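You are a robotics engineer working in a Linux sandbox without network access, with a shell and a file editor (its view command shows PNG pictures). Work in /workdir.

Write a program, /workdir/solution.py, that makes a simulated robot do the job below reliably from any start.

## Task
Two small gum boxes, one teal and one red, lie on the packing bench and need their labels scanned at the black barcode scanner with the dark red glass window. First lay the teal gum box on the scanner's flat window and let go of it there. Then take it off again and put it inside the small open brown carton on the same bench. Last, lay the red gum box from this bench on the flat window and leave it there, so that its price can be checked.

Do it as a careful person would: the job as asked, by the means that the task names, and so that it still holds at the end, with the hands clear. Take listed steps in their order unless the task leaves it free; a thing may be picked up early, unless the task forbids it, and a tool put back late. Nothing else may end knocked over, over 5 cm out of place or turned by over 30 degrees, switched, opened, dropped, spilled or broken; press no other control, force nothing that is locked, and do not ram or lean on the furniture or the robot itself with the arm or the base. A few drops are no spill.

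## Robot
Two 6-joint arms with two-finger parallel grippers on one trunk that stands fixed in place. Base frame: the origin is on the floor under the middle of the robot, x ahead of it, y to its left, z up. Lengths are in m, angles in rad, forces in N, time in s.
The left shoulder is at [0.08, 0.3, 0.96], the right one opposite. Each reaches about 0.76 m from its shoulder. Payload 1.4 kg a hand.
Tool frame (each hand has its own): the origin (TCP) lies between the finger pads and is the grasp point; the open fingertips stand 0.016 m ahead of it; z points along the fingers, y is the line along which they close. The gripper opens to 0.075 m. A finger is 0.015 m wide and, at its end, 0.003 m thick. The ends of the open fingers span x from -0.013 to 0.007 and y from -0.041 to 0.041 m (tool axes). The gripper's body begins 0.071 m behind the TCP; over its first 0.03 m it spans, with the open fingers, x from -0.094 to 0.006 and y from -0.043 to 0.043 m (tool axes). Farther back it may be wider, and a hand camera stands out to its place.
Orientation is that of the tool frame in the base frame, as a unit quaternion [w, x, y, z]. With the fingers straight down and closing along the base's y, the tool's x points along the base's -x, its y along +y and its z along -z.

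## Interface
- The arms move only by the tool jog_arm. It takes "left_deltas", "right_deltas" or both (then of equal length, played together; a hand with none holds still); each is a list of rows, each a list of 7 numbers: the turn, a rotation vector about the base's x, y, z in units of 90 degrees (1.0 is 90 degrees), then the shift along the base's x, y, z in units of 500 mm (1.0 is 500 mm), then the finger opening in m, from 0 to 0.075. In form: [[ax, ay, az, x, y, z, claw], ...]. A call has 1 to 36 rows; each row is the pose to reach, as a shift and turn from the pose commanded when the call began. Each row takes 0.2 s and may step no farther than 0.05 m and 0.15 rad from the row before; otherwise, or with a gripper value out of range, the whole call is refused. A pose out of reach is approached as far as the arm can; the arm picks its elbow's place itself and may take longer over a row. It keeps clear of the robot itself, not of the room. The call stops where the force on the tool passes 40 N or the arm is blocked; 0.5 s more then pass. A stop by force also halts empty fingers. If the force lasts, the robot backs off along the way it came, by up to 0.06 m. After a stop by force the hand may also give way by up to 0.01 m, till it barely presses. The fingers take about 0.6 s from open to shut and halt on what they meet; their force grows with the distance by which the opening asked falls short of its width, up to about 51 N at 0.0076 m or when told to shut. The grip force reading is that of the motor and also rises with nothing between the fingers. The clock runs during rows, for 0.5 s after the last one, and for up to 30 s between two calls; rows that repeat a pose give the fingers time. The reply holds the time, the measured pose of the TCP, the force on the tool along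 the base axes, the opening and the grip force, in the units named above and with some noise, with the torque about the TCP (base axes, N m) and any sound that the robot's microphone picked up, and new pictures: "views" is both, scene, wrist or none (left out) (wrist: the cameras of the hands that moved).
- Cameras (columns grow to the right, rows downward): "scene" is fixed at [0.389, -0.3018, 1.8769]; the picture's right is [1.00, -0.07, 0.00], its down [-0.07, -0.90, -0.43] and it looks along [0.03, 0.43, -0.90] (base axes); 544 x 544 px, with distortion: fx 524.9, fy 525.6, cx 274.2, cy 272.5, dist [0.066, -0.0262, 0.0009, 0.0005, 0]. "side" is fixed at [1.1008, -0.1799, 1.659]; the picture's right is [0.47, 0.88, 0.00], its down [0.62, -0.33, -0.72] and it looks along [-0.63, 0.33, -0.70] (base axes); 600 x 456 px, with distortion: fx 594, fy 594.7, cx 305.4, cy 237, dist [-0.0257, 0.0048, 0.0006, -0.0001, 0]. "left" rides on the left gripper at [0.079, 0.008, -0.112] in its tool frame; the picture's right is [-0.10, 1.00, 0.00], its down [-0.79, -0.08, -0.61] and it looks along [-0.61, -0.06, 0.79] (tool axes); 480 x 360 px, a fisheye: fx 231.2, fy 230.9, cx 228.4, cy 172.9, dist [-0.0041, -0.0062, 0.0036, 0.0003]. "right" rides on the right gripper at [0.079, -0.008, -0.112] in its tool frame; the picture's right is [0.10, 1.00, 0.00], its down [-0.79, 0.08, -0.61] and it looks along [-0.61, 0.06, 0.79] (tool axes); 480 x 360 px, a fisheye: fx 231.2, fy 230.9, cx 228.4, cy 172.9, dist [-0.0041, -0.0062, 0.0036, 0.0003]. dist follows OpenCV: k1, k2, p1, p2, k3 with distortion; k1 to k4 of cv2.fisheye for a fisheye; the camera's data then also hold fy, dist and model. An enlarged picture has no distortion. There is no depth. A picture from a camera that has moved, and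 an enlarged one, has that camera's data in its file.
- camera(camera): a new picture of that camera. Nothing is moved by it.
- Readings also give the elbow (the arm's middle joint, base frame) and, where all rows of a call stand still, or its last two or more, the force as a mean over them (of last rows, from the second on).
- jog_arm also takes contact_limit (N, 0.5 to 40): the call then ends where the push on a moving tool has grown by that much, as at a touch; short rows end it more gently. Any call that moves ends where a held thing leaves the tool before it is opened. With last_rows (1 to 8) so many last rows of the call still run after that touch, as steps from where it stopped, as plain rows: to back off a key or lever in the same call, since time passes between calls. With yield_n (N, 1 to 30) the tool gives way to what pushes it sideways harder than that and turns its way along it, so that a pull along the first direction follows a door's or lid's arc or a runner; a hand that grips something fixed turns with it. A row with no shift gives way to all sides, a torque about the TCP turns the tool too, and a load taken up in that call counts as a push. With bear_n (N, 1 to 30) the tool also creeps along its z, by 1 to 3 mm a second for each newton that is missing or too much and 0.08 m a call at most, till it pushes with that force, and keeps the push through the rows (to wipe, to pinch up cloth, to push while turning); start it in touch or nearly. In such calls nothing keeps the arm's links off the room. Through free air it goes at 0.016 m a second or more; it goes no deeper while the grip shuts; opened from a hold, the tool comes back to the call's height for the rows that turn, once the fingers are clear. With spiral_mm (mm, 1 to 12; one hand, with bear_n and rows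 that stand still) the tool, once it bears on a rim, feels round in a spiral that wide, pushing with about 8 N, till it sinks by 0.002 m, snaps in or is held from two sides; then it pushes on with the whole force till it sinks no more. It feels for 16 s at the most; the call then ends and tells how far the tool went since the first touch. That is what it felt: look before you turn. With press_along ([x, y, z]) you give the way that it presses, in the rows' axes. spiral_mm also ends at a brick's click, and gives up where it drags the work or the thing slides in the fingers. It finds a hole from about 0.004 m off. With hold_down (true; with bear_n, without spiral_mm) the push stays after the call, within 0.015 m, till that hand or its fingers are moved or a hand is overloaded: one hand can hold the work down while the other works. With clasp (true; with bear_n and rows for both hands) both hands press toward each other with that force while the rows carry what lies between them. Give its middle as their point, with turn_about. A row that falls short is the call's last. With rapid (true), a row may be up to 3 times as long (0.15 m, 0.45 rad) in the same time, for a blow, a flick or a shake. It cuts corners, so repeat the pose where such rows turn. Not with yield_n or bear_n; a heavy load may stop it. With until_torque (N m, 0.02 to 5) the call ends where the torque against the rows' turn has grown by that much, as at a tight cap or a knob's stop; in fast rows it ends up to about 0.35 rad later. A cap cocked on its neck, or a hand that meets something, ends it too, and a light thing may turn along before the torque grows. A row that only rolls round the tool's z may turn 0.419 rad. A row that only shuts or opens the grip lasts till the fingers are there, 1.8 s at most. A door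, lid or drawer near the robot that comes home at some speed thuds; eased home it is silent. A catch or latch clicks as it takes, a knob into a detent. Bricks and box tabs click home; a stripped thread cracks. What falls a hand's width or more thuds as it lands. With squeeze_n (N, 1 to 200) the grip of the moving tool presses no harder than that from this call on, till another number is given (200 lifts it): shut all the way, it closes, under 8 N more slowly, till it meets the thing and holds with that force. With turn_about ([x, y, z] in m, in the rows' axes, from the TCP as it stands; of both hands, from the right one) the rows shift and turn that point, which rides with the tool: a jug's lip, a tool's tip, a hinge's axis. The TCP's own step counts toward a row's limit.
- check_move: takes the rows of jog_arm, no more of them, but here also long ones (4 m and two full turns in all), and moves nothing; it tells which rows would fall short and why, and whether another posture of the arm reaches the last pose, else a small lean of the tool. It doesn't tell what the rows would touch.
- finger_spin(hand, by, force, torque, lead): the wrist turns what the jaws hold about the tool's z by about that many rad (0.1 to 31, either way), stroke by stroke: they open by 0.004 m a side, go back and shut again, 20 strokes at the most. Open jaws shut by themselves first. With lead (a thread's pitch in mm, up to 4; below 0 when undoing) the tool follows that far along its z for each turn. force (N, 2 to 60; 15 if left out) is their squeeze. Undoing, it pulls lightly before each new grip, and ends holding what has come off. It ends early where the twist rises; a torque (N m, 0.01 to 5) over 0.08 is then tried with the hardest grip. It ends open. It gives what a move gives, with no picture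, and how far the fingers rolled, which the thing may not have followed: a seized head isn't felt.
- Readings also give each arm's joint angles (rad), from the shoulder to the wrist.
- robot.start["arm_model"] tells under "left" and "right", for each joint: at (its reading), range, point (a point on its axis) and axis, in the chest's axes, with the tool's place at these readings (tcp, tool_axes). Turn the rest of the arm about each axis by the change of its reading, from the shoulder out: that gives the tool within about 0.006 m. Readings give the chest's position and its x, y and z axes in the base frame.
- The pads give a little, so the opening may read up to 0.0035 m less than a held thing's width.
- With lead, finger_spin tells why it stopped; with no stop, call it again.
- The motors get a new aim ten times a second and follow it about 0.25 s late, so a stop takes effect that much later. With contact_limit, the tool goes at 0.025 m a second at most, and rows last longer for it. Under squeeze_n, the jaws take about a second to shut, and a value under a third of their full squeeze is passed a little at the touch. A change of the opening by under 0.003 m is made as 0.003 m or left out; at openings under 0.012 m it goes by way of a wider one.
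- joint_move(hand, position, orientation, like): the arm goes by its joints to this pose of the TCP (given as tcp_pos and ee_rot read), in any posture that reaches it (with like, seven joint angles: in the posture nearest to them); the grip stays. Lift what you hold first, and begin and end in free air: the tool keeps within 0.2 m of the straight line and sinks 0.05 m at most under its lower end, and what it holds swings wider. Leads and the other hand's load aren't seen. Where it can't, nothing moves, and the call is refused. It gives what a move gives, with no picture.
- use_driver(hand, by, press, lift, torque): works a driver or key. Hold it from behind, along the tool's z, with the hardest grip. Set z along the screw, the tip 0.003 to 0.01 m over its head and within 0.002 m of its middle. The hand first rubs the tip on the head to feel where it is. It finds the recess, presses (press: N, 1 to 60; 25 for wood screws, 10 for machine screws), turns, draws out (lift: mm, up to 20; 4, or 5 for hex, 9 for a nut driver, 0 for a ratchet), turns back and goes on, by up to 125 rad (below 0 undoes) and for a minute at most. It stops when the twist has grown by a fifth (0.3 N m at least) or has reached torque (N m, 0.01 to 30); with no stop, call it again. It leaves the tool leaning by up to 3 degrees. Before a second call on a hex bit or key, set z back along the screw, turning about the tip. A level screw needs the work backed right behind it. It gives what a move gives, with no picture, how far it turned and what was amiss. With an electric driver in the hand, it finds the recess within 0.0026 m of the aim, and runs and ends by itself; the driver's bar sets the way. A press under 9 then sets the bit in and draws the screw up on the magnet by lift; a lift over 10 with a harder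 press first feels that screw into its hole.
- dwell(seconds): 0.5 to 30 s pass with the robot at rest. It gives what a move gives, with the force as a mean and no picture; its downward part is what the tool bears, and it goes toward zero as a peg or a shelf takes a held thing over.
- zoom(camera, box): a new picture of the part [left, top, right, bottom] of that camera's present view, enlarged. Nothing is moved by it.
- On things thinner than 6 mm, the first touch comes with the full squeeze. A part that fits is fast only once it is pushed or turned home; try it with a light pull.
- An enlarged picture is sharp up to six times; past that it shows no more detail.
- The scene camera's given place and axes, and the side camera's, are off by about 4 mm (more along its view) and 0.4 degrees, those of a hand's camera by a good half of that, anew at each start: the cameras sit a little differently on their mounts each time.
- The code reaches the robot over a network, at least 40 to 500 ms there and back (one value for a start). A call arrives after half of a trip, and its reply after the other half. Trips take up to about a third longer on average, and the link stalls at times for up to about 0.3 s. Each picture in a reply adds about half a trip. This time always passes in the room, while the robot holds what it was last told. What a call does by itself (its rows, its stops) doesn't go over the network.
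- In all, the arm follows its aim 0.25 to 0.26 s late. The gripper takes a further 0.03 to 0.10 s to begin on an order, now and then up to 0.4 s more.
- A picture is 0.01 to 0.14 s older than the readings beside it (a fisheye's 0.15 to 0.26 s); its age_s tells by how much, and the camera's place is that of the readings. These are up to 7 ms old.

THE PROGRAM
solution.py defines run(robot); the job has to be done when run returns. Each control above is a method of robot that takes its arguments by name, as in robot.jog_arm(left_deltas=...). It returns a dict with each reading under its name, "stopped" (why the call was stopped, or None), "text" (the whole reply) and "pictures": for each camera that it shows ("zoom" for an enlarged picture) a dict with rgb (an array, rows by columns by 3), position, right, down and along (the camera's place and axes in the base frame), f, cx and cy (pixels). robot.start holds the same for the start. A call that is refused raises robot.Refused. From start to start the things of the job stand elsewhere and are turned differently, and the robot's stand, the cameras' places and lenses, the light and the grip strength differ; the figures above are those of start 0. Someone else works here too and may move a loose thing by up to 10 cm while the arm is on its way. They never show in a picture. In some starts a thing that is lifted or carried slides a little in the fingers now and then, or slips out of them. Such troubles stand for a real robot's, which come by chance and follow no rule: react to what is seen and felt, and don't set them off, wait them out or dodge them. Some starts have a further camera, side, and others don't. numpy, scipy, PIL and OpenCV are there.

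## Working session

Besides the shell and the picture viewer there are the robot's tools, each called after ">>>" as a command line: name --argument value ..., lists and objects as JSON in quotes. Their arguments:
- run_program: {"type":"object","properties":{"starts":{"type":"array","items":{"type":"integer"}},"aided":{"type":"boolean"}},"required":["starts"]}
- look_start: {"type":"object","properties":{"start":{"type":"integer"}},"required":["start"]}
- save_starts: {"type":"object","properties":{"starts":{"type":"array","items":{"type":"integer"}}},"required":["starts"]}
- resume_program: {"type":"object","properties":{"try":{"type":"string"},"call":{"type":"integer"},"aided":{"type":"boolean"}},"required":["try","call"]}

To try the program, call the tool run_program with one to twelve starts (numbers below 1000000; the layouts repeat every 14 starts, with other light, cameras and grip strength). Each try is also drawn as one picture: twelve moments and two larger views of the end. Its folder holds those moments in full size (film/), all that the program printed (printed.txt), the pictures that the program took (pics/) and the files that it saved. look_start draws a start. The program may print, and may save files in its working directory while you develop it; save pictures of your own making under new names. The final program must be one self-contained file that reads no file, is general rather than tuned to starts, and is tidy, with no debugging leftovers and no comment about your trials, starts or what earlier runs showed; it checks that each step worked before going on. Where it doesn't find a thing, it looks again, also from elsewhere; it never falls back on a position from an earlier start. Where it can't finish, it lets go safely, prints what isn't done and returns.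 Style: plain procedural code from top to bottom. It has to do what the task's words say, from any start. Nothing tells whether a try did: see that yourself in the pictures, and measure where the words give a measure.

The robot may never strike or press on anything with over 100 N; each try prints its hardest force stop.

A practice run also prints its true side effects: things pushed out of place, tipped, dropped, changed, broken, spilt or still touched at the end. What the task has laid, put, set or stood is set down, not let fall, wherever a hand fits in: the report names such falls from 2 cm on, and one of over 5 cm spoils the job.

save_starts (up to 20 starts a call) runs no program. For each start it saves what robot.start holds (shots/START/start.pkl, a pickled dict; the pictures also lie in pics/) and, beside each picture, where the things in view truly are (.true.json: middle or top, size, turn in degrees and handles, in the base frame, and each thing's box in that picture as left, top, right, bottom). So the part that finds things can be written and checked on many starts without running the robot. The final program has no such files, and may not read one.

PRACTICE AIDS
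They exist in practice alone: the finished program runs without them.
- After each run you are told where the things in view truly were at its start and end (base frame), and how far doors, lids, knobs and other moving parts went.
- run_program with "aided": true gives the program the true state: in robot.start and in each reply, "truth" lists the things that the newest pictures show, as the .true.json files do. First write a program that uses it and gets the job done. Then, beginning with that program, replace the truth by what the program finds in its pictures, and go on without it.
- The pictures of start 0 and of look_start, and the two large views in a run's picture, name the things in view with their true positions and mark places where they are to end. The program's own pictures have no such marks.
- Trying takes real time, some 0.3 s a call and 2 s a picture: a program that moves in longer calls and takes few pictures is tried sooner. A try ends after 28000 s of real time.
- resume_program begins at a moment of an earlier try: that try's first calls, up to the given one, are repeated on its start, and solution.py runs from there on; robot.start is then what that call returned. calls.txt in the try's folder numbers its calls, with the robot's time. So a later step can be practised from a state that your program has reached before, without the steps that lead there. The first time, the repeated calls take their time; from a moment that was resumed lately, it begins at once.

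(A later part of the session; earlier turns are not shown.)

```bash
cd /workdir && cat dev/parts/50_plan.py dev/parts/60_move.py
```

```text
# ---------------------------------------------------------------- planning

def obstacles(world, without=None):
    """Everything that stands on the bench, as (top height, distance on the floor plan) layers."""
    scanner, carton = world["scanner"], world["carton"]
    trunk = {"pos": np.zeros(3), "yaw": 0.0}
    walls = plan_mask(footprint(carton, -0.001)) & ~plan_mask(footprint(carton, -0.001 - CELL))
    layers = [(GLASS_Z, plan_mask(outline(scanner, (-0.093, 0.16), (-0.1, 0.1)),
                                  outline(trunk, (-0.2, 0.185), (-0.43, 0.43)))),
              (BENCH_Z + 0.07, world["clutter"]),
              (BENCH_Z + CARTON[2], walls),
              (BENCH_Z + 0.35, plan_mask(outline(scanner, (0.095, 0.17), (-0.1, 0.1)),
                                         outline(scanner, (0.0, 0.4), (-0.5, -0.125)),
                                         outline(scanner, (0.0, 0.4), (0.125, 0.5))))]
    for colour, box in world["boxes"].items():
        if colour != without:
            layers.append((box["pos"][2] + half_height(box), plan_mask(footprint(box))))
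    return [(top, distance_to(mask)) for top, mask in layers]


def gaps(layers, points):
    """The distance from each point to the bench or to the nearest thing on it."""
    i, j = cells(points)
    z = points[..., 2]
    gap = z - BENCH_Z
    for top, distance in layers:
        gap = np.minimum(gap, np.hypot(distance[i, j], np.maximum(z - top, 0)))
    return gap


def clearance(layers, arm, joints, opening, load=None, floor=None):
    """The least gap round the arm, the hand and a held box (points in the tool frame).

    With floor, the fingertips and the box may come down to that height."""
    pos, rot, chain = arm_pose(arm, joints)
    balls = hand_shape(opening)
    points = pos[:, None] + balls[:, :3] @ rot.transpose(0, 2, 1)
    radius, low = balls[:, 3], balls[:, 2] > -0.01
    if load is not None:
        points = np.concatenate([points, pos[:, None] + load @ rot.transpose(0, 2, 1)], 1)
        radius = np.pad(radius, (0, load.shape[-2]))
        low = np.pad(low, (0, load.shape[-2]), constant_values=True)
    if floor is not None:
        z = points[:, low, 2]
        points[:, low, 2] = np.where(z > floor - 0.004, np.maximum(z, floor + 0.025), z)
    return np.minimum((gaps(layers, points) - radius).min(1), gaps(layers, chain[:, 3:]).min(1) - 0.04)


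def shortfall(value, wanted, unit, least):
    """A cost that grows as value falls below wanted, and is infinite below least."""
    return np.where(value < least, np.inf, (np.maximum(wanted - value, 0) / unit) ** 2)


def grip_pose(place, size, tilt, setback):
    """The tool's pose on a box: just under its top, set back toward the hand.

    A place is the box's x, y, z, yaw, pitch and roll, and then the skew and the lean of the fingers on it."""
    yaw, pitch, roll, skew, lean = np.moveaxis(place[..., 3:], -1, 0)
    axes, height = attitude(yaw, pitch, roll), size[2] / 2 - GRIP_DEPTH + 0.02 * np.abs(lean)
    pos = place[..., :3] - np.asarray(setback)[..., None] * axes[..., 0] + height[..., None] * axes[..., 2]
    return pos, axes @ tool_rotation(skew, tilt, lean)


def held_shape(size, tilt, setback):
    """The lower edges of a held box in the tool frame."""
    pos, rot = grip_pose(np.zeros(8), size, tilt, setback)
    return (box_shape(size) - pos[..., None, :]) @ rot


def rise_for(name):
    """How far above a place the hand begins to come straight down."""
    return CARTON[2] + 0.025 if name == "carton" else HOVER


def opening_for(name, size):
    return size[1] + PLAY if name == "carton" else WIDE_OPEN


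def grip_costs(layers, arm, name, places, size, loaded):
    """The cost of coming down at each place, with the box or for it, for each tilt and setback."""
    index, tilt, setback = lattice(np.arange(len(places)), TILTS, SETBACKS).T
    pos, rot = grip_pose(places[index.astype(int)], size, tilt, setback)
    joints, spare = solve_joints(arm, pos, rot)
    cost = (shortfall(spare, 0.025, 0.011, 0.001) + shortfall(joint_room(arm, joints), 0.35, 0.2, 0.12)
            + 0.2 * joints[:, 4] ** 2 + 0.1 * joints[:, 5] ** 2)
    rise, gap = rise_for(name), np.ones(len(cost))
    swing = swings_up(arm, pos, rot, rise)
    for height in np.linspace(0, rise, 1 + round(rise / 0.025)):
        k = np.flatnonzero(np.isfinite(cost) & (gap > 0))
        if len(k):
            joints, _ = solve_joints(arm, *raised(arm, pos[k], rot[k], height, swing[k]))
            load = held_shape(size, tilt[k], setback[k]) if loaded else None
            gap[k] = np.minimum(gap[k], clearance(layers, arm, joints, opening_for(name, size), load, FLOORS[name]))
    return (cost + shortfall(gap, 0.025, 0.008, 0.004)).reshape(len(places), len(TILTS), len(SETBACKS))


def pick_places(box):
    """The ways to take a box: from either end, if need be a little askew or leaning, and the cost of each."""
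    end, skew, lean = lattice((0, np.pi), SKEWS, LEANS).T
    slope = np.outer(np.cos(end), box.get("slope", (0.0, 0.0)))
    places = np.column_stack([np.tile(box["pos"], (len(end), 1)), box["yaw"] + end, slope, skew, lean])
    return places, (skew / 0.15) ** 2 + (lean / 0.1) ** 2


def level_places(x, y, z, yaw):
    return np.column_stack([x, y, np.full(len(x), z), yaw, np.zeros((len(x), 4))])


def goal_places(world, goal, size):
    """The places that count as on the scanner's glass or in the carton, and the cost of each."""
    thing = world[goal]
    if goal == "scanner":
        step, yaws = 0.005, np.radians(np.arange(-40, 41, 5))
    else:
        step, yaws = 0.01, thing["yaw"] + np.radians(np.arange(0, 360, 10))
    x, y, yaw = lattice(np.arange(-0.06, 0.061, step), np.arange(-0.06, 0.061, step), yaws).T
    middle = thing["pos"] + np.stack([x, y, 0 * x], -1) @ turn(2, thing["yaw"]).T
    places = level_places(*middle.T[:2], FLOORS[goal] + size[2] / 2, yaw)
    room = inset(thing, middle[:, None] + box_shape(size) @ turn(2, -yaw)).min(1)
    return places[room > 0], shortfall(room[room > 0], 0.022, 0.007, 0.0)


def bench_places(world, layers, size):
    """Free places on the bench for a box on its way, each from both ends in turn, and the cost of each."""
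    x, y, yaw = lattice(np.arange(0.3, 0.7, 0.02), np.arange(-0.4, 0.41, 0.02), np.radians(np.arange(0, 180, 15))).T
    places = level_places(x, y, BENCH_Z + size[2] / 2, yaw)
    i, j = cells(places[:, None, :3] + box_shape(size) @ turn(2, -yaw))
    room = distance_to(~world["bare"] | plan_mask(footprint(world["carton"])))[i, j].min(1)
    for _, distance in layers:
        room = np.minimum(room, distance[i, j].min(1))
    places, room = np.repeat(places[room > 0.025], 2, 0), np.repeat(room[room > 0.025], 2)
    places[1::2, 3] += np.pi
    return places, shortfall(room, 0.06, 0.04, 0.0)


def carry_costs():
    """The cost of each tilt at the pick, tilt at the put and setback; unequal tilts set the box down on an edge."""
    change = np.abs(TILTS[:, None] - TILTS)
    return shortfall(-change, 0.0, np.radians(9), -np.radians(23))[:, :, None] + (SETBACKS / 0.027) ** 6


def cheapest(hand, picks, pick_cost, target, puts, put_cost):
    """One hand's best pair of pick and put, as a plan."""
    total = pick_cost.min(0)[:, None] + carry_costs() + put_cost.min(0, initial=np.inf)
    if np.isinf(total.min()):
        return {"cost": np.inf}
    before, after, setback = np.unravel_index(total.argmin(), total.shape)
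    return {"cost": total.min(), "hand": hand, "target": target, "setback": SETBACKS[setback],
            "pick": picks[pick_cost[:, before, setback].argmin()], "pick_tilt": TILTS[before],
            "put": puts[put_cost[:, after, setback].argmin()], "put_tilt": TILTS[after]}


def offset_at(state, hand, name):
    """How far a hand's readings lie from the fixed cameras' figures at a place, as far as that is known."""
    return state["offset"].get((hand, name), 0.6 * state["offset"].get((hand, "bench"), np.zeros(3)))


def arm_as_seen(state, hand, name):
    """The arm in the fixed cameras' figures."""
    arm = state["arms"][hand]
    return {**arm, "base": arm["base"] - offset_at(state, hand, name)}


def plan_transfer(state, world, colour, goal):
    """The next pick and place that brings a box to its goal: straight there, or by way of the bench."""
    box = world["boxes"][colour]
    size, layers, source = box["size"], obstacles(world, without=colour), place_under(world, box["pos"])

    def costs(name, places, extra, loaded=True):
        return {hand: grip_costs(layers, arm_as_seen(state, hand, name), name, places, size, loaded)
                + extra[:, None, None] for hand in HANDS}

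    picks, extra = pick_places(box)
    pick_cost = costs(source, picks, extra, loaded=False)
    goals, extra = goal_places(world, goal, size)
    goal_cost = costs(goal, goals, extra)
    plans = [cheapest(hand, picks, pick_cost[hand], goal, goals, goal_cost[hand]) for hand in HANDS]

    if min(plan["cost"] for plan in plans) > DETOUR_COST + 1:
        spots, extra = bench_places(world, layers, size)
        spot_cost = costs("bench", spots, 0 * extra)
        onward = np.min([(spot_cost[hand] + (carry_costs() + goal_cost[hand].min(0)).min(1)).min((1, 2))
                         for hand in HANDS], 0)
        onward = np.repeat(onward.reshape(-1, 2).min(1), 2)
        way = sum(np.linalg.norm(spots[:, :2] - thing["pos"][:2], axis=1) for thing in (box, world[goal]))
        detour = (DETOUR_COST + extra + 1.5 * way + onward)[:, None, None]
        plans += [cheapest(hand, picks, pick_cost[hand], "bench", spots, spot_cost[hand] + detour) for hand in HANDS]
    best = min(plans, key=lambda plan: plan["cost"])
    return {**best, "colour": colour, "source": source, "size": size} if np.isfinite(best["cost"]) else None


def joint_path(waypoints):
    """Closely spaced joint angles through the waypoints."""
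    path = [waypoints[0]]
    for start, end in zip(waypoints, waypoints[1:]):
        path.extend(np.linspace(start, end, 2 + int(np.abs(end - start).max() / 0.03))[1:])


def plan_travel(layers, arm, start, end, opening, load):
    """The shortest way between two tool poses that keeps well clear, as joint angles or None.

    It may rise at either end, and draw back from the far side of the bench before it goes across."""
    def waypoint(pose, lift, back):
        pos, rot = above(arm, pose, lift)
        return solve_joints(arm, pos - (back * (pos[0] > 0.65), 0, 0), rot)[0]

    ends = np.array([solve_joints(arm, *pose)[0] for pose in (start, end)])
    end_gaps = clearance(layers, arm, ends, opening, load)
    best, least_lack = None, np.inf
    ways = lattice(np.arange(0, 0.19, 0.03), np.arange(0, 0.19, 0.03), (0.0, 0.05, 0.1))
    for first, second, back in ways[np.argsort(ways.sum(1) + ways.max(1) / 10)]:
        tops = np.array([waypoint(start, first, back), waypoint(end, second, back)])
        path = joint_path([ends[0], *tops, ends[1]])
        gap = clearance(layers, arm, path, opening, load)
        from_ends = np.linalg.norm(arm_pose(arm, path)[0][:, None] - [start[0], end[0]], axis=-1)
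        lack = (np.minimum((end_gaps + 0.3 * from_ends).min(1), 0.04) - gap).max()
        possible = (joint_room(arm, tops) >= np.minimum(joint_room(arm, ends), 0)).all()
        if possible and gap.min() > min(end_gaps.min() - 0.003, 0.008) and lack < least_lack - 0.002:
            best, least_lack = path, lack
            if lack < 0.003:
                break
    return best


# ---------------------------------------------------------------- moving

def read_pose(reply, hand):
    w, x, y, z = reply[hand + "_ee_rot"]
    return np.array(reply[hand + "_tcp_pos"]), Rotation.from_quat([x, y, z, w]).as_matrix()


def jog(robot, state, hand, poses, **options):
    """Send the hand through the poses. Tells whether it went all the way."""
    while poses:
        origin, frame = state["aim"][hand]
        rows = [[*(Rotation.from_matrix(rot @ frame.T).as_rotvec() / (np.pi / 2)), *((pos - origin) / 0.5),
                 state["opening"][hand]] for pos, rot in poses[:30]]
        state["reply"] = robot.jog_arm(**{hand + "_deltas": np.array(rows).tolist()}, **options)
        if state["reply"]["stopped"]:
            print(f"The {hand} hand stopped: {state['reply']['stopped']}")
            state["aim"][hand] = read_pose(state["reply"], hand)
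            return False
        state["aim"][hand], poses = poses[len(rows) - 1], poses[30:]
    return True


def set_fingers(robot, state, hand, opening):
    state["opening"][hand] = opening
    return jog(robot, state, hand, [state["aim"][hand]] * 3, squeeze_n=SQUEEZE)


def holding(state, hand):
    reply = state["reply"]
    return state["opening"][hand] == 0 and reply[hand + "_grip_width"] > 0.008 and reply[hand + "_finger_force"] > 4


def straight(robot, state, hand, pos, rot, stride=0.012):
    """Move the aim in a straight line to a nearby pose."""
    origin, frame = state["aim"][hand]
    twist = Rotation.from_matrix(rot @ frame.T).as_rotvec()
    count = 1 + int(max(np.linalg.norm(pos - origin) / stride, np.linalg.norm(twist) / 0.05))
    poses = [(origin + (pos - origin) * part, Rotation.from_rotvec(twist * part).as_matrix() @ frame)
             for part in np.arange(1, count + 1) / count]
    return jog(robot, state, hand, poses + poses[-1:])


def travel(robot, state, hand, layers, end, load=None):
    """Go round or over the obstacles to a pose, starting and stopping softly."""
    arm, offset = state["arms"][hand], offset_at(state, hand, "bench")
    ends = [(pos - offset, rot) for pos, rot in (state["aim"][hand], end)]
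    joints = plan_travel(layers, arm_as_seen(state, hand, "bench"), *ends, WIDE_OPEN if load is None else GUM[1], load)
    if joints is None:
        print(f"No clear way for the {hand} hand.")
        return False
    pos, rot, _ = arm_pose(arm, joints)
    angles = Rotation.from_matrix(rot[1:] @ rot[:-1].transpose(0, 2, 1)).magnitude()
    steps = np.maximum(np.linalg.norm(np.diff(pos, axis=0), axis=1) / 0.03, angles / 0.095)
    along = np.concatenate([[0], np.cumsum(steps + 1e-9)])
    count = int(np.ceil(along[-1])) + 2
    speed = np.minimum(np.minimum(np.arange(1, count + 1), np.arange(count, 0, -1)) / 3, 1)
    marks = np.cumsum(speed) / speed.sum() * along[-1]
    pos, rot, _ = arm_pose(arm, np.stack([np.interp(marks, along, column) for column in joints.T], -1))
    return jog(robot, state, hand, list(zip(pos, rot)))


def settle(robot, state, hand, pos, rot):
    """Bring the hand's reading down to pos, although friction leaves it short of its aim.

    Tells whether it got there; a little lower will do."""
    aim = pos
    for _ in range(4):
        moved = straight(robot, state, hand, aim, rot)
        miss = pos - read_pose(state["reply"], hand)[0]
        miss[2] -= np.clip(miss[2], 0, 0.004)
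        if not moved or not 0.003 < np.abs(miss).max() < 0.02:
            break
        aim = pos + np.clip(aim + 0.8 * miss - pos, -0.018, 0.018)
    return np.linalg.norm(miss) < 0.009


def park(robot, state, hand, layers):
    """Lift the empty hand above everything on the bench and take it out of the cameras' way."""
    arm, (pos, _) = state["arms"][hand], state["aim"][hand]
    if pos[2] < BENCH_Z + CARTON[2] + 0.04:
        straight(robot, state, hand, *above(arm, state["aim"][hand], BENCH_Z + CARTON[2] + 0.05 - pos[2]), 0.02)
    state["opening"][hand] = WIDE_OPEN
    return travel(robot, state, hand, layers, mirrored(arm, PARKED)) or travel(robot, state, hand, [], mirrored(arm, PARKED))
```

```bash
cd /workdir && cat dev/parts/70_survey.py dev/parts/80_job.py; cat dev/debug.py dev/resume.py dev/build.sh
```

```text
# ---------------------------------------------------------------- looking

def take(robot, camera):
    return robot.camera(camera=camera)["pictures"][camera]


def pictures_from_all_sides(robot, state, world):
    """Yield a picture of each fixed camera, and then pictures that the hands take over the bench."""
    for camera in ("scene", "side"):
        if camera in robot.start["pictures"]:
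            yield take(robot, camera)
    for pose in LOOKOUTS:
        for hand, arm in state["arms"].items():
            layers = obstacles(world) if "bench" in world else []
            picture = take(robot, hand) if travel(robot, state, hand, layers, mirrored(arm, pose)) else None
            park(robot, state, hand, layers)
            if picture:
                yield picture


def name_boxes(found, known):
    """Tell teal from red by the tint and, since glare can wash that out, by where each was last."""
    def redness(box):
        return box["tint"] + sum(0.3 * REDNESS[colour] for colour, last in known.items()
                                 if np.linalg.norm(box["pos"] - last["pos"]) < 0.035)

    if len(found) > 1:
        return dict(zip(("teal", "red"), sorted(found[:2], key=redness)))
    return {"red" if redness(box) > 0 else "teal": box for box in found}


def may_lean(world, colour):
    """Whether a box lies so close to something else, or to the scanner's edge, that it may be leaning on it."""
    box = world["boxes"][colour]
    rim = box["pos"] + box_shape(box["size"]) @ turn(2, -box["yaw"])
    if place_under(world, box["pos"]) == "scanner":
        return inset(scanner_deck(world["scanner"]), rim).min() < 0.005
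    return min(distance[cells(rim)].min() for _, distance in obstacles(world, without=colour)) < 0.015


def enlarged(robot, camera, picture, thing):
    rows, columns = picture["rgb"].shape[:2]
    middle = np.clip(project(picture, thing["pos"]), 50, (columns - 50, rows - 50))
    window = [int(value) for value in (*(middle - 50), *(middle + 50))]
    return robot.zoom(camera=camera, box=window)["pictures"]["zoom"]


def survey(robot, state, world, colour):
    """Bring the world up to date, looking from more sides until the box of this colour is found."""
    known, pictures, searched, found, carton = world["boxes"], [], 0, [], None
    for picture in pictures_from_all_sides(robot, state, world):
        pictures.append(picture)
        carton = carton or find_carton(picture)
        world["carton"] = carton or world["carton"]
        world["scanner"] = world["scanner"] or find_scanner(picture)
        if not (world["carton"] and world["scanner"]):
            continue
        world.update(map_bench(pictures[0], world))
        for box in (box for picture in pictures[searched:] for box in find_boxes(picture, world)):
            if all(np.linalg.norm(box["pos"] - other["pos"]) > 0.035 for other in found):
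                found.append(box)
        searched = len(pictures)
        hidden = [{**box, "tint": REDNESS[name], "support": 0.0, "certain": False} for name, box in known.items()
                  if (box.get("certain") or inset(world["carton"], box["pos"]) > 0)
                  and all(np.linalg.norm(box["pos"] - other["pos"]) > 0.035 for other in found)]
        world["boxes"] = name_boxes(found + hidden, known)
        world.update(map_bench(pictures[0], world))
        if colour in world["boxes"]:
            box = world["boxes"][colour]
            if box["support"] and may_lean(world, colour):
                world["boxes"][colour] = fit_leaning(enlarged(robot, "scene", pictures[0], box), box)
            return True
    return False


def close_look(robot, state, hand, thing):
    """Fit a box or the carton in the hand's picture, and give it where the hand's readings will meet it.

    The wrist truly stands a few degrees off its readings, so the thing seems to slant by as much."""
    picture, tcp = take(robot, hand), read_pose(state["reply"], hand)[0]
    eye, size, axes = seen_from(picture, thing), thing["size"], axes_of(thing)
    edges, weights = (carton_edges(eye), BY_SHADE) if size == CARTON else (visible_edges(size, eye), BY_COLOUR)
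    pos, rot, support = fit_edges(picture, edges, thing["pos"], axes, (0.012, 0.012, 0.007, 0.05, 0.05, 0.07), weights)
    twist = rot @ axes.T
    turned = np.arctan2(twist[1, 0] - twist[0, 1], twist[0, 0] + twist[1, 1])
    slant = twist @ turn(2, -turned)
    pos, tint = tcp + (pos - tcp) @ slant, tint_of(picture, pos, rot, size)
    return {**thing, "pos": pos, "yaw": thing["yaw"] + turned, "slant": slant, "support": support, "tint": tint,
            "shift": np.linalg.norm(pos - thing["pos"])}


# ---------------------------------------------------------------- picking and putting

def viewing_pose(arm, name, place, pose):
    """The pose above a grip from which the hand's camera sees the box; at the scanner it also draws back."""
    pos, rot = above(arm, pose, rise_for(name))
    return pos - (0.025 if name == "scanner" else 0.0) * heading(place[3]), rot


def take_aim(robot, state, world, plan):
    """Bring the open hand over the box and line it up by its camera. Gives the grip's pose, or None."""
    hand, colour, source, size = plan["hand"], plan["colour"], plan["source"], plan["size"]
    arm, box = state["arms"][hand], world["boxes"][colour]
    place = plan["pick"] + np.pad(offset_at(state, hand, source), (0, 5))
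    pose = grip_pose(place, size, plan["pick_tilt"], plan["setback"])
    state["opening"][hand] = opening_for(source, size)
    if not travel(robot, state, hand, obstacles(world), viewing_pose(arm, source, place, pose)):
        return None

    # A poor or distant fit means that the box has been moved, unless the fixed cameras still see it here.
    confirmed = np.linalg.norm(box["pos"] - state["doubted"]) < 0.01
    least_support, most_shift = (0.5, 0.05) if confirmed else (0.72, 0.02)
    seen = {**box, "pos": place[:3]}
    for _ in range(2):
        seen = close_look(robot, state, hand, seen)
        if seen["support"] < least_support or seen["shift"] > most_shift:
            print(f"The {colour} box is not where it was seen.")
            state["doubted"] = box["pos"]
            return None
        if seen["support"] > 0.72 and seen["tint"] * REDNESS[colour] < -0.25:
            print(f"This is not the {colour} box.")
            world["boxes"] = {other: {**box, "certain": True} for other in REDNESS if other != colour}
            return None
        place = np.array([*seen["pos"], plan["pick"][3] + seen["yaw"] - box["yaw"], *plan["pick"][4:]])
        pos, rot = grip_pose(place, size, plan["pick_tilt"], plan["setback"])
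        pose = pos, seen["slant"] @ rot
        if not straight(robot, state, hand, *viewing_pose(arm, source, place, pose)):
            return None
    state["offset"][hand, source] = seen["pos"] - box["pos"]
    state["slant"][hand] = rot.T @ pose[1]
    return pose


def pick(robot, state, world, plan):
    """Take up the box. Tells whether it hangs in the fingers."""
    hand, colour, source = plan["hand"], plan["colour"], plan["source"]
    pose = take_aim(robot, state, world, plan)
    if pose is None:
        return False
    over = above(state["arms"][hand], pose, rise_for(source))
    if not straight(robot, state, hand, *over) or not settle(robot, state, hand, *pose):
        print(f"The fingers don't get round the {colour} box.")
        return False
    set_fingers(robot, state, hand, 0.0)
    if not (holding(state, hand) and GUM[2] - 0.006 < state["reply"][hand + "_grip_width"] < GUM[1] + 0.008):
        print(f"The fingers missed the {colour} box.")
        set_fingers(robot, state, hand, opening_for(source, plan["size"]))
        return False
    return straight(robot, state, hand, *over) and holding(state, hand)


def lower(robot, state, hand, steps):
    """Lower a held box by feel until it is borne, then take the pressure off it. Tells whether it is borne."""
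    heights = [read_pose(state["reply"], hand)[0][2]]
    while holding(state, hand) and len(heights) <= steps:
        aim, rot = state["aim"][hand]
        aim = aim - 0.004 * UP
        if not straight(robot, state, hand, aim, rot):
            break
        heights.append(read_pose(state["reply"], hand)[0][2])
        lag = heights[-1] - aim[2]
        if len(heights) > 3 and heights[-4] - heights[-1] < 0.003 and lag > 0.012:
            return straight(robot, state, hand, aim + (lag - 0.004) * UP, rot) and holding(state, hand)
    return False


def put(robot, state, world, plan, name, place, tilt):
    """Carry the held box to a place, set it down and let go. Tells whether it was set down there."""
    hand, colour, size = plan["hand"], plan["colour"], plan["size"]
    arm, offset, rise = state["arms"][hand], offset_at(state, hand, name), rise_for(name)
    pos, rot = grip_pose(place, size, tilt, plan["setback"])
    rot = rot @ state["slant"][hand]
    load = held_shape(size, plan["pick_tilt"], plan["setback"])
    if not travel(robot, state, hand, obstacles(world, without=colour), above(arm, (pos + offset, rot), rise), load):
        return False

    if name == "carton":
        seen = close_look(robot, state, hand, {**world["carton"], "pos": world["carton"]["pos"] + offset})
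        if seen["support"] < 0.55 or seen["shift"] > 0.04:
            print("The carton is not where it was seen.")
            return False
        offset = state["offset"][hand, name] = seen["pos"] - world["carton"]["pos"]
        straight(robot, state, hand, *above(arm, (pos + offset, rot), rise))
    pose = pos + offset, rot
    if holding(state, hand):
        settle(robot, state, hand, pose[0] + 0.02 * UP, rot)
    if not lower(robot, state, hand, 18) or read_pose(state["reply"], hand)[0][2] > pose[0][2] + 0.035:
        print(f"The {colour} box did not come to rest where it should.")
        straight(robot, state, hand, *above(arm, pose, rise))
        return False

    set_fingers(robot, state, hand, opening_for(name, size))
    straight(robot, state, hand, *above(arm, pose, rise))
    straight(robot, state, hand, *viewing_pose(arm, name, place, pose))
    seen = close_look(robot, state, hand, {"pos": place[:3] + offset, "yaw": place[3], "size": size})
    certain = seen["support"] > (0.4 if name == "carton" else 0.72)
    world["boxes"][colour] = {**seen, "pos": np.append((seen["pos"] - offset)[:2], place[2]), "certain": certain}
    return True


def let_go_safely(robot, state, hand):
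    """Set down whatever the hand still holds, straight below it."""
    if holding(state, hand):
        lower(robot, state, hand, 50)
        set_fingers(robot, state, hand, GUM[1] + PLAY)


def transfer(robot, state, world, plan):
    """One pick and place, ending with the hand empty and parked. Tells whether the box was set down as planned."""
    hand = plan["hand"]
    done = (pick(robot, state, world, plan)
            and put(robot, state, world, plan, plan["target"], plan["put"], plan["put_tilt"]))
    if holding(state, hand):
        put(robot, state, world, plan, plan["source"], plan["pick"], plan["pick_tilt"])
    let_go_safely(robot, state, hand)
    park(robot, state, hand, obstacles(world))
    return done


# ---------------------------------------------------------------- the job

def at_goal(world, colour, goal):
    """Whether a box lies wholly on the scanner's glass, or in the carton."""
    box = world["boxes"][colour]
    return inset(world[goal], footprint(box) if goal == "scanner" else box["pos"]).min() > -0.003


def do_step(robot, state, world, colour, goal):
    """Bring a box to its goal, and see that it lies there."""
    set_down = False
    for attempt in range(ATTEMPTS + 1):
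        if (attempt or colour not in world["boxes"]) and not survey(robot, state, world, colour):
            print(f"The {colour} box, the scanner or the carton is not to be found.")
            return False
        if set_down and at_goal(world, colour, goal) and "slope" not in world["boxes"][colour]:
            return True
        plan = plan_transfer(state, world, colour, goal)
        if plan is None:
            print(f"Neither hand can take the {colour} box to the {goal}.")
            if attempt:
                return at_goal(world, colour, goal)
        elif attempt < ATTEMPTS:
            set_down = transfer(robot, state, world, plan) and plan["target"] == goal
    return False


def run(robot):
    start = robot.start
    state = {"arms": {hand: arm_geometry(start, hand) for hand in HANDS},
             "aim": {hand: read_pose(start, hand) for hand in HANDS},
             "opening": {hand: WIDE_OPEN for hand in HANDS},
             "offset": {}, "slant": {}, "doubted": np.zeros(3), "reply": start}
    world = {"scanner": None, "carton": None, "boxes": {}}
    for hand in HANDS:
        park(robot, state, hand, [])
    for number, (colour, goal) in enumerate(STEPS):
        if not do_step(robot, state, world, colour, goal):
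            print("Not done:", ", ".join(f"{colour} box to the {goal}" for colour, goal in STEPS[number:]))
            return
        print(f"The {colour} box lies {'on' if goal == 'scanner' else 'in'} the {goal}.")


# ================= development tail (not part of the final program)
import pickle as _pk, time as _time
np.set_printoptions(precision=3, suppress=True, linewidth=220)
_LOG = []
import builtins as _b
_F = open('dbg.txt', 'w')
def print(*a):
    _b.print(*a, file=_F, flush=True)
    if a and str(a[0])[:1].isupper() and not str(a[0]).startswith(('SURVEY', 'PLAN')): _b.print(*a)
_T = {"truth": []}
def _mm(v): return np.rint(np.asarray(v) * 1000).astype(int)
def _box(b): return None if b is None else f"{_mm(b['pos'])} {np.degrees(wrap(b['yaw'])):.0f} h{b['size'][-1]} s{b.get('support', 0):.2f} t{b.get('tint', 0):.2f}" + (f" slant {np.degrees(Rotation.from_matrix(b['slant']).as_rotvec()).round(1)}" if 'slant' in b else '') + (' laid' if b.get('certain') else '') + (f" SLOPE {np.degrees(b['slope']).round()}" if 'slope' in b else '')
def _tr(): return ' | '.join(f"{t['name'][:3]} {_mm(t.get('centre', t.get('top')))} {t['yaw']:.0f}/{t.get('tilt', 0):.0f}" for t in _T['truth'] if t['name'] in ('gum box', 'order carton'))
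def _wrap(name, after):
    f = globals()[name]
    def g(*a, **k):
        r = f(*a, **k); after(r, *a, **k); return r
    globals()[name] = g
def take(robot, camera):
    r = robot.camera(camera=camera); _T['truth'] = r.get('truth', [])
    _LOG.append({'cam': camera, 'pic': r['pictures'][camera], 'truth': _T['truth'], 't': r.get('t')})
    return r['pictures'][camera]
def _a_jog(r, robot, state, hand, poses, **k):
    rep = state['reply']; p, R = read_pose(rep, hand); a, A = state['aim'][hand]
    print(f"      t={rep['t']:.0f} {hand[0]} n={len(poses)} aim {_mm(a)} err {_mm(p - a)} z {p[2]*1000:.1f} rot {np.degrees(Rotation.from_matrix(R @ A.T).as_rotvec()).round(0)} F {np.round(rep[hand + '_ft_force'])} w {rep[hand + '_grip_width']*1000:.1f} f {rep[hand + '_finger_force']:.0f}" + (' TEXT ' + rep['text'][:300].replace('\n', ' / ') if rep['stopped'] or 'reach' in rep['text'] or 'sound' in rep['text'] or 'heard' in rep['text'] else ''))
_wrap('jog', _a_jog)
_wrap('survey', lambda r, robot, state, world, colour: print(f"SURVEY #{len(_LOG)-1}", r, *(f"\n   {k}: {_box(v)}" for k, v in (('scanner', world['scanner']), ('carton', world['carton']), *world['boxes'].items())), '\n   truth', _tr()))
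_wrap('plan_transfer', lambda p, *a: print('PLAN', p and f"{p['colour']} {p['hand']} {p['source']}->{p['target']} cost {p['cost']:.1f} s {p['setback']} pick {np.degrees(wrap(p['pick'][3])):.0f}/{np.degrees(p['pick_tilt']):.0f} prsl {np.degrees(p['pick'][4:]).round()} put {_mm(p['put'][:3])} {np.degrees(wrap(p['put'][3])):.0f}/{np.degrees(p['put_tilt']):.0f}"))
def _a_look(r, robot, state, hand, thing):
    tcp = read_pose(state['reply'], hand)[0]
    _LOG[-1].setdefault('looks', []).append((tcp, thing, r))
    print(f"   LOOK #{len(_LOG)-1} {_box(r)} shift {_mm(r['pos'] - thing['pos'])} {np.degrees(wrap(r['yaw'] - thing['yaw'])):.0f}  truth {_tr()}")
_wrap('close_look', _a_look)
for _n in ('pick', 'lower', 'put'): _wrap(_n, lambda r, *a, _n=_n: print('  ', _n.upper(), r))
_run = run
def run(robot):
    try: _run(robot)
    finally: _pk.dump(_LOG, open('log.pkl', 'wb'))
_wrap('enlarged', lambda r, *a: _LOG.append({'cam': 'zoom', 'pic': r, 'truth': _T['truth']}))

_run2 = run
def run(robot):
    if 'arm_model' not in robot.start:
        robot.start.update({'arm_model': {'left': {'at': [0.00035, 0.46583, 0.0, 1.6256, 1.04737, 1.56416, -0.00489], 'range': [[-2.58309, 3.01942], [-1.53589, 2.05949], [0.0, 0.0], [0.03491, 3.05433], [-1.53589, 1.53589], [0.03491, 3.10669], [-2.05949, 2.05949]], 'point': [[0.06, 0.3, -0.0409], [0.08, 0.3, 0.0], [0.08, 0.3, 0.0], [0.1986, 0.2999, 0.2359], [0.441, 0.2998, 0.1661], [0.4807, 0.2998, 0.0922], [0.4413, 0.2996, 0.0568]], 'axis': [[0.0, 0.0, -1.0], [0.0004, 1.0, 0.0], [0.0, 0.0, 0.0], [0.0004, 1.0, 0.0], [0.0004, 1.0, 0.0], [1.0, -0.0004, 0.0027], [-0.0027, 0.0067, 1.0]], 'slides': [False, False, False, False, False, False, False], 'tcp': [0.3976, 0.299, -0.0744], 'tool_axes': [[-1.0, 0.0052, -0.0028], [0.0052, 1.0, -0.0067], [0.0027, -0.0067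, -1.0]]}, 'right': {'at': [-0.00175, 0.46635, 0.0, 1.62874, 1.04039, 1.56382, -0.00436], 'range': [[-2.58309, 3.01942], [-1.53589, 2.05949], [0.0, 0.0], [0.03491, 3.05433], [-1.53589, 1.53589], [0.03491, 3.10669], [-2.05949, 2.05949]], 'point': [[0.06, -0.3, -0.0409], [0.08, -0.3, 0.0], [0.08, -0.3, 0.0], [0.1987, -0.3002, 0.2358], [0.4408, -0.3006, 0.1651], [0.4808, -0.3007, 0.0914], [0.4415, -0.3004, 0.0558]], 'axis': [[0.0, 0.0, 1.0], [0.0017, 1.0, 0.0], [0.0, 0.0, 0.0], [0.0017, 1.0, 0.0], [0.0017, 1.0, 0.0], [-1.0, 0.0017, -0.0061], [0.0061, 0.007, -1.0]], 'slides': [False, False, False, False, False, False, False], 'tcp': [0.3983, -0.2996, -0.0754], 'tool_axes': [[-1.0, -0.0026, -0.0061], [-0.0026, 1.0, 0.0069], [0.0061, 0.007, -1.0]]}}, 'chest position': [0.0, 0.0, 0.9602]})
    robot.start['pictures'] = {'scene': 0}
    _run2(robot)
#!/bin/bash
# usage: build.sh [debug [extra files]]
cd /workdir; cat dev/parts/*.py > solution.py
if [ "$1" = debug ]; then shift; cat dev/debug.py "$@" >> solution.py; fi
python3 -c "import ast;ast.parse(open('/workdir/solution.py').read())" && wc -l solution.py
```

```bash
cd /workdir && ls runs | tail -5; ls runs/013*; grep -n "TEXT" runs/013*/dbg.txt | cut -c1-600; grep -n "t=41[0-9]" runs/013*/dbg.txt | cut -c1-300; sed -n 1,5p runs/013*/calls.txt | cut -c1-400
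```

```text
012_start38
012_start39
012_start40
012_start41
013_start28
calls.txt
dbg.txt
film
film.png
log.pkl
pics
printed.txt
solution.py
110:      t=275 r n=14 aim [ 430   56 1034] err [0 0 0] z 1034.2 rot [0. 0. 0.] F [3. 3. 2.] w 15.3 f 0 TEXT t: 275.2 / left_tcp_pos: [0.2591, 0.4595, 1.0393] / left_ee_rot: [0.046, -0.299, 0.953, 0.023] / left_ft_force: [0.2, 0.2, -1.3] / left_moment: [-0.01, -0.02, -0.01] / left_grip_width: 0.0749 / left_finger_force: 0.0 / left_joint angles: [-0.66, 0.033, 0.0, 1.541, 1.464, 1.581, -0.052] / left_elbow: [0.083, 0.318, 
133:      t=314 r n=14 aim [ 452   38 1034] err [0 0 0] z 1034.2 rot [0. 0. 0.] F [-3. -4. -3.] w 13.5 f 0 TEXT t: 313.7 / left_tcp_pos: [0.2586, 0.46, 1.0393] / left_ee_rot: [0.046, -0.3, 0.953, 0.022] / left_ft_force: [1.1, 0.1, 0.2] / left_moment: [0.05, 0.01, 0.01] / left_grip_width: 0.0749 / left_finger_force: 0.0 / left_joint angles: [-0.663, 0.033, 0.0, 1.541, 1.464, 1.58, -0.052] / left_elbow: [0.083, 0.318, 1.224] / r
194:      t=414 l n=5 aim [765 323 944] err [-5 -2 22] z 966.1 rot [ 0. -3.  1.] F [ 3. -0.  0.] w 39.8 f 12 TEXT t: 413.5 / left_tcp_pos: [0.7603, 0.3208, 0.9661] / left_ee_rot: [0.513, -0.046, 0.857, 0.032] / left_ft_force: [2.9, -0.2, 0.0] / left_moment: [-0.01, -0.01, 0.05] / left_grip_width: 0.0398 / left_finger_force: 11.7 / left_joint angles: [-0.01, 1.196, 0.0, 0.368, 0.501, 1.663, 0.04] / left_elbow: [0.3262, 0.303, 1
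191:      t=410 l n=7 aim [654 240 954] err [ -4   0 -13] z 940.6 rot [0. 2. 1.] F [-2.  0. -3.] w 39.8 f 12
193:      t=412 l n=9 aim [763 323 984] err [-3 -2  3] z 986.4 rot [-0.  0.  1.] F [4. 1. 1.] w 39.8 f 12
194:      t=414 l n=5 aim [765 323 944] err [-5 -2 22] z 966.1 rot [ 0. -3.  1.] F [ 3. -0.  0.] w 39.8 f 12 TEXT t: 413.5 / left_tcp_pos: [0.7603, 0.3208, 0.9661] / left_ee_rot: [0.513, -0.046, 0.857, 0.032] / left_ft_force: [2.9, -0.2, 0.0] / left_moment: [-0.01, -0.01, 0.05] / left_grip_width: 0.
195:      t=415 l n=2 aim [765 323 940] err [-7 -2  6] z 946.0 rot [ 0. -2.  1.] F [14. -0. -1.] w 39.8 f 12
196:      t=416 l n=2 aim [765 323 936] err [-7 -2  8] z 944.6 rot [ 0. -2.  1.] F [ 6.  1. -1.] w 39.8 f 11
197:      t=417 l n=2 aim [765 323 932] err [-6 -2 10] z 942.0 rot [ 0. -2.  1.] F [ 7.  0. -1.] w 39.8 f 12
198:      t=418 l n=2 aim [765 323 928] err [-6 -2 10] z 938.6 rot [ 0. -2.  1.] F [ 6. -1. -0.] w 39.8 f 12
199:      t=419 l n=2 aim [765 323 924] err [-5 -2 14] z 938.6 rot [ 0. -3.  1.] F [5. 0. 0.] w 39.8 f 12
1 2.7 s jog_arm
2 5.4 s jog_arm
3 8.2 s jog_arm
4 11.0 s jog_arm
5 11.3 s camera
```

```bash
cd /workdir && grep -h "TEXT" runs/*/dbg.txt | sed 's/.*TEXT//' | cut -c1-330 | head -40
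```

```text
 t: 29.7 / left_tcp_pos: [0.3406, 0.1833, 0.9329] / left_ee_rot: [0.321, 0.536, 0.733, -0.268] / left_ft_force: [-1.1, -0.3, -2.9] / left_moment: [0.04, -0.05, -0.02] / left_grip_width: 0.0282 / left_finger_force: 0.0 / left_joint angles: [0.082, -0.094, 0.0, 2.224, 0.654, 0.768, -1.028] / left_elbow: [0.0549, 0.3, 
 t: 105.5 / left_tcp_pos: [0.5357, 0.1029, 0.964] / left_ee_rot: [0.366, 0.455, 0.796, -0.159] / left_ft_force: [0.2, 0.7, 0.2] / left_moment: [0.02, -0.01, 0.0] / left_grip_width: 0.0084 / left_finger_force: 0.0 / left_joint angles: [0.295, 0.459, 0.0, 1.478, 0.492, 1.122, -0.574] / left_elbow: [0.1911, 0.2599, 1.1
 t: 95.5 / left_tcp_pos: [0.5533, 0.0687, 0.9583] / left_ee_rot: [0.441, -0.017, 0.897, -0.033] / left_ft_force: [3.8, -2.5, 0.6] / left_moment: [0.02, 0.07, 0.07] / left_grip_width: 0.0097 / left_finger_force: 0.0 / left_joint angles: [0.518, 0.489, 0.0, 1.525, 0.264, 1.934, 0.387] / left_elbow: [0.1849, 0.229, 1.1
 t: 138.3 / left_tcp_pos: [0.2617, 0.4618, 1.0387] / left_ee_rot: [0.049, -0.295, 0.954, 0.019] / left_ft_force: [-0.8, 0.5, -0.4] / left_moment: [0.0, -0.01, -0.02] / left_grip_width: 0.075 / left_finger_force: 0.0 / left_joint angles: [-0.665, 0.045, 0.0, 1.532, 1.459, 1.571, -0.065] / left_elbow: [0.0851, 0.3201,
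 t: 222.4 / left_tcp_pos: [0.5706, 0.1523, 0.9273] / left_ee_rot: [0.391, 0.23, 0.886, -0.101] / left_ft_force: [2.5, 0.8, -1.7] / left_moment: [-0.02, -0.02, -0.06] / left_grip_width: 0.018 / left_finger_force: 0.1 / left_joint angles: [0.234, 0.494, 0.0, 1.597, 0.237, 1.37, -0.187] / left_elbow: [0.201, 0.2659, 1.
 t: 33.9 / left_tcp_pos: [0.3698, 0.1156, 0.9393] / left_ee_rot: [0.409, 0.143, 0.899, -0.061] / left_ft_force: [-2.4, 2.6, -0.5] / left_moment: [0.02, 0.01, -0.05] / left_grip_width: 0.0226 / left_finger_force: 0.1 / left_joint angles: [0.621, -0.162, 0.0, 2.33, 0.147, 1.808, 0.204] / left_elbow: [0.0421, 0.313, 1.
 t: 217.8 / left_tcp_pos: [0.425, 0.284, 0.9325] / left_ee_rot: [0.31, 0.558, 0.728, -0.25] / left_ft_force: [-0.1, 0.3, -0.4] / left_moment: [0.03, 0.0, -0.02] / left_grip_width: 0.0168 / left_finger_force: 0.0 / left_joint angles: [-0.209, 0.325, 0.0, 1.719, 1.068, 0.752, -1.504] / left_elbow: [0.162, 0.3219, 1.20
 t: 187.4 / left_tcp_pos: [0.2621, 0.4603, 1.0389] / left_ee_rot: [0.047, -0.291, 0.956, 0.01] / left_ft_force: [0.0, -0.3, -0.4] / left_moment: [0.0, 0.02, -0.03] / left_grip_width: 0.075 / left_finger_force: 0.1 / left_joint angles: [-0.667, 0.049, 0.0, 1.527, 1.47, 1.555, -0.075] / left_elbow: [0.086, 0.32, 1.224
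 t: 100.0 / left_tcp_pos: [0.7447, 0.3137, 0.9686] / left_ee_rot: [0.528, -0.034, 0.848, 0.036] / left_ft_force: [2.9, 0.4, 0.4] / left_moment: [0.0, 0.06, 0.07] / left_grip_width: 0.0187 / left_finger_force: 0.1 / left_joint angles: [0.002, 0.963, 0.0, 0.834, 0.23, 1.669, 0.021] / left_elbow: [0.297, 0.299, 1.1111]
 t: 141.4 / left_tcp_pos: [0.7387, 0.3156, 0.9699] / left_ee_rot: [0.528, -0.029, 0.848, 0.037] / left_ft_force: [4.0, -0.1, 1.4] / left_moment: [-0.02, 0.09, 0.0] / left_grip_width: 0.0242 / left_finger_force: 0.1 / left_joint angles: [0.0, 0.927, 0.0, 0.899, 0.204, 1.665, 0.01] / left_elbow: [0.2911, 0.3, 1.1191] / 
 t: 184.0 / left_tcp_pos: [0.7293, 0.3157, 0.9726] / left_ee_rot: [0.505, -0.028, 0.862, 0.034] / left_ft_force: [-8.4, 0.3, -1.6] / left_moment: [0.01, -0.07, -0.04] / left_grip_width: 0.0101 / left_finger_force: 0.0 / left_joint angles: [-0.003, 0.916, 0.0, 0.866, 0.298, 1.656, 0.012] / left_elbow: [0.289, 0.3009,
 t: 285.1 / left_tcp_pos: [0.2621, 0.4597, 1.0388] / left_ee_rot: [0.048, -0.292, 0.955, 0.012] / left_ft_force: [0.3, -0.4, -0.5] / left_moment: [-0.06, 0.0, -0.02] / left_grip_width: 0.0749 / left_finger_force: 0.0 / left_joint angles: [-0.665, 0.047, 0.0, 1.531, 1.466, 1.559, -0.072] / left_elbow: [0.0848, 0.3201
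 t: 295.5 / left_tcp_pos: [0.7753, 0.2247, 0.9488] / left_ee_rot: [0.54, 0.049, 0.84, -0.024] / left_ft_force: [0.7, 0.0, -0.2] / left_moment: [0.04, 0.04, 0.0] / left_grip_width: 0.0392 / left_finger_force: 10.8 / left_joint angles: [0.106, 1.262, 0.0, 0.356, 0.382, 1.576, -0.012] / left_elbow: [0.3301, 0.2709, 1.0
 t: 296.2 / left_tcp_pos: [0.7751, 0.2242, 0.9503] / left_ee_rot: [0.54, 0.049, 0.84, -0.024] / left_ft_force: [-4.8, 0.5, -1.3] / left_moment: [0.01, -0.01, -0.01] / left_grip_width: 0.0392 / left_finger_force: 10.8 / left_joint angles: [0.108, 1.26, 0.0, 0.354, 0.386, 1.576, -0.012] / left_elbow: [0.33, 0.2709, 1.
 t: 297.0 / left_tcp_pos: [0.7752, 0.2242, 0.9505] / left_ee_rot: [0.54, 0.049, 0.84, -0.024] / left_ft_force: [-3.0, 0.7, -0.5] / left_moment: [0.05, 0.0, -0.01] / left_grip_width: 0.0392 / left_finger_force: 11.4 / left_joint angles: [0.108, 1.26, 0.0, 0.354, 0.386, 1.576, -0.012] / left_elbow: [0.33, 0.2709, 1.04
 t: 312.6 / left_tcp_pos: [0.7838, 0.2238, 0.928] / left_ee_rot: [0.57, 0.047, 0.82, -0.025] / left_ft_force: [0.7, -0.2, 0.5] / left_mean force: [-0.12, -0.14, -0.15] / left_moment: [-0.03, 0.01, 0.02] / left_grip_width: 0.075 / left_finger_force: 0.1 / left_joint angles: [0.106, 1.196, 0.0, 0.632, 0.099, 1.576, -0
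 t: 35.4 / left_tcp_pos: [0.4543, 0.2101, 0.9535] / left_ee_rot: [0.351, 0.439, 0.806, -0.184] / left_ft_force: [-0.2, -0.3, -0.2] / left_moment: [0.01, 0.0, 0.01] / left_grip_width: 0.0063 / left_finger_force: 0.1 / left_joint angles: [0.044, 0.148, 0.0, 1.899, 0.536, 0.944, -0.768] / left_elbow: [0.1191, 0.2971, 1
 t: 63.4 / left_tcp_pos: [0.364, 0.205, 0.9327] / left_ee_rot: [0.328, 0.513, 0.751, -0.255] / left_ft_force: [0.7, -0.1, 0.8] / left_moment: [-0.01, -0.01, 0.01] / left_grip_width: 0.0236 / left_finger_force: 0.1 / left_joint angles: [0.007, -0.028, 0.0, 2.159, 0.665, 0.77, -1.045] / left_elbow: [0.073, 0.3, 1.2239
 t: 151.1 / left_tcp_pos: [0.7461, 0.3138, 0.9626] / left_ee_rot: [0.518, -0.003, 0.856, -0.011] / left_ft_force: [-2.6, -0.4, -1.2] / left_moment: [0.06, -0.02, -0.02] / left_grip_width: 0.0232 / left_finger_force: 0.1 / left_joint angles: [-0.031, 0.998, 0.0, 0.771, 0.284, 1.527, 0.003] / left_elbow: [0.3021, 0.30
 t: 87.8 / left_tcp_pos: [0.5397, 0.0492, 0.9394] / left_ee_rot: [0.377, 0.297, 0.867, -0.131] / left_ft_force: [-3.7, 1.8, -2.6] / left_moment: [-0.05, -0.07, 0.07] / left_grip_width: 0.0116 / left_finger_force: 0.2 / left_joint angles: [0.445, 0.52, 0.0, 1.504, 0.307, 1.41, -0.145] / left_elbow: [0.1962, 0.2349, 1
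 t: 120.5 / left_tcp_pos: [0.5998, 0.1736, 0.9703] / left_ee_rot: [0.371, -0.059, 0.927, 0.014] / left_ft_force: [4.8, -1.8, 1.1] / left_moment: [0.0, 0.01, 0.05] / left_grip_width: 0.012 / left_finger_force: 0.1 / left_joint angles: [0.284, 0.632, 0.0, 1.164, 0.625, 1.833, 0.312] / left_elbow: [0.2291, 0.2511, 1.17
 t: 32.4 / left_tcp_pos: [0.3647, 0.0975, 0.9349] / left_ee_rot: [0.316, 0.507, 0.773, -0.212] / left_ft_force: [-2.0, 0.8, -0.3] / left_moment: [-0.01, 0.06, 0.05] / left_grip_width: 0.0222 / left_finger_force: 0.1 / left_joint angles: [0.426, -0.016, 0.0, 2.15, 0.379, 1.072, -0.572] / left_elbow: [0.075, 0.293, 1.
 t: 59.1 / left_tcp_pos: [0.525, 0.3315, 0.9802] / left_ee_rot: [0.335, 0.1, 0.936, -0.045] / left_ft_force: [-2.1, -0.8, -0.4] / left_moment: [0.02, -0.05, 0.0] / left_grip_width: 0.027 / left_finger_force: 0.0 / left_joint angles: [-0.124, 0.314, 0.0, 1.56, 0.609, 1.342, -0.258] / left_elbow: [0.161, 0.3131, 1.211
 t: 36.2 / left_tcp_pos: [0.4506, 0.1551, 0.9352] / left_ee_rot: [0.262, -0.365, 0.886, 0.11] / left_ft_force: [-0.9, 1.9, 0.7] / left_moment: [-0.05, 0.0, -0.02] / left_grip_width: 0.0255 / left_finger_force: 0.1 / left_joint angles: [0.478, 0.443, 0.0, 1.475, 1.033, 2.117, 1.206] / left_elbow: [0.178, 0.2389, 1.19
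 t: 103.5 / left_tcp_pos: [0.4399, 0.119, 0.9748] / left_ee_rot: [0.32, 0.036, 0.947, 0.001] / left_ft_force: [1.6, 0.0, 0.1] / left_moment: [-0.03, -0.01, -0.07] / left_grip_width: 0.0194 / left_finger_force: 0.1 / left_joint angles: [0.522, 0.19, 0.0, 1.717, 0.642, 1.859, 0.358] / left_elbow: [0.1201, 0.2648, 1.21
 t: 275.2 / left_tcp_pos: [0.2591, 0.4595, 1.0393] / left_ee_rot: [0.046, -0.299, 0.953, 0.023] / left_ft_force: [0.2, 0.2, -1.3] / left_moment: [-0.01, -0.02, -0.01] / left_grip_width: 0.0749 / left_finger_force: 0.0 / left_joint angles: [-0.66, 0.033, 0.0, 1.541, 1.464, 1.581, -0.052] / left_elbow: [0.083, 0.318, 
 t: 313.7 / left_tcp_pos: [0.2586, 0.46, 1.0393] / left_ee_rot: [0.046, -0.3, 0.953, 0.022] / left_ft_force: [1.1, 0.1, 0.2] / left_moment: [0.05, 0.01, 0.01] / left_grip_width: 0.0749 / left_finger_force: 0.0 / left_joint angles: [-0.663, 0.033, 0.0, 1.541, 1.464, 1.58, -0.052] / left_elbow: [0.083, 0.318, 1.224] / r
 t: 413.5 / left_tcp_pos: [0.7603, 0.3208, 0.9661] / left_ee_rot: [0.513, -0.046, 0.857, 0.032] / left_ft_force: [2.9, -0.2, 0.0] / left_moment: [-0.01, -0.01, 0.05] / left_grip_width: 0.0398 / left_finger_force: 11.7 / left_joint angles: [-0.01, 1.196, 0.0, 0.368, 0.501, 1.663, 0.04] / left_elbow: [0.3262, 0.303, 1
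```

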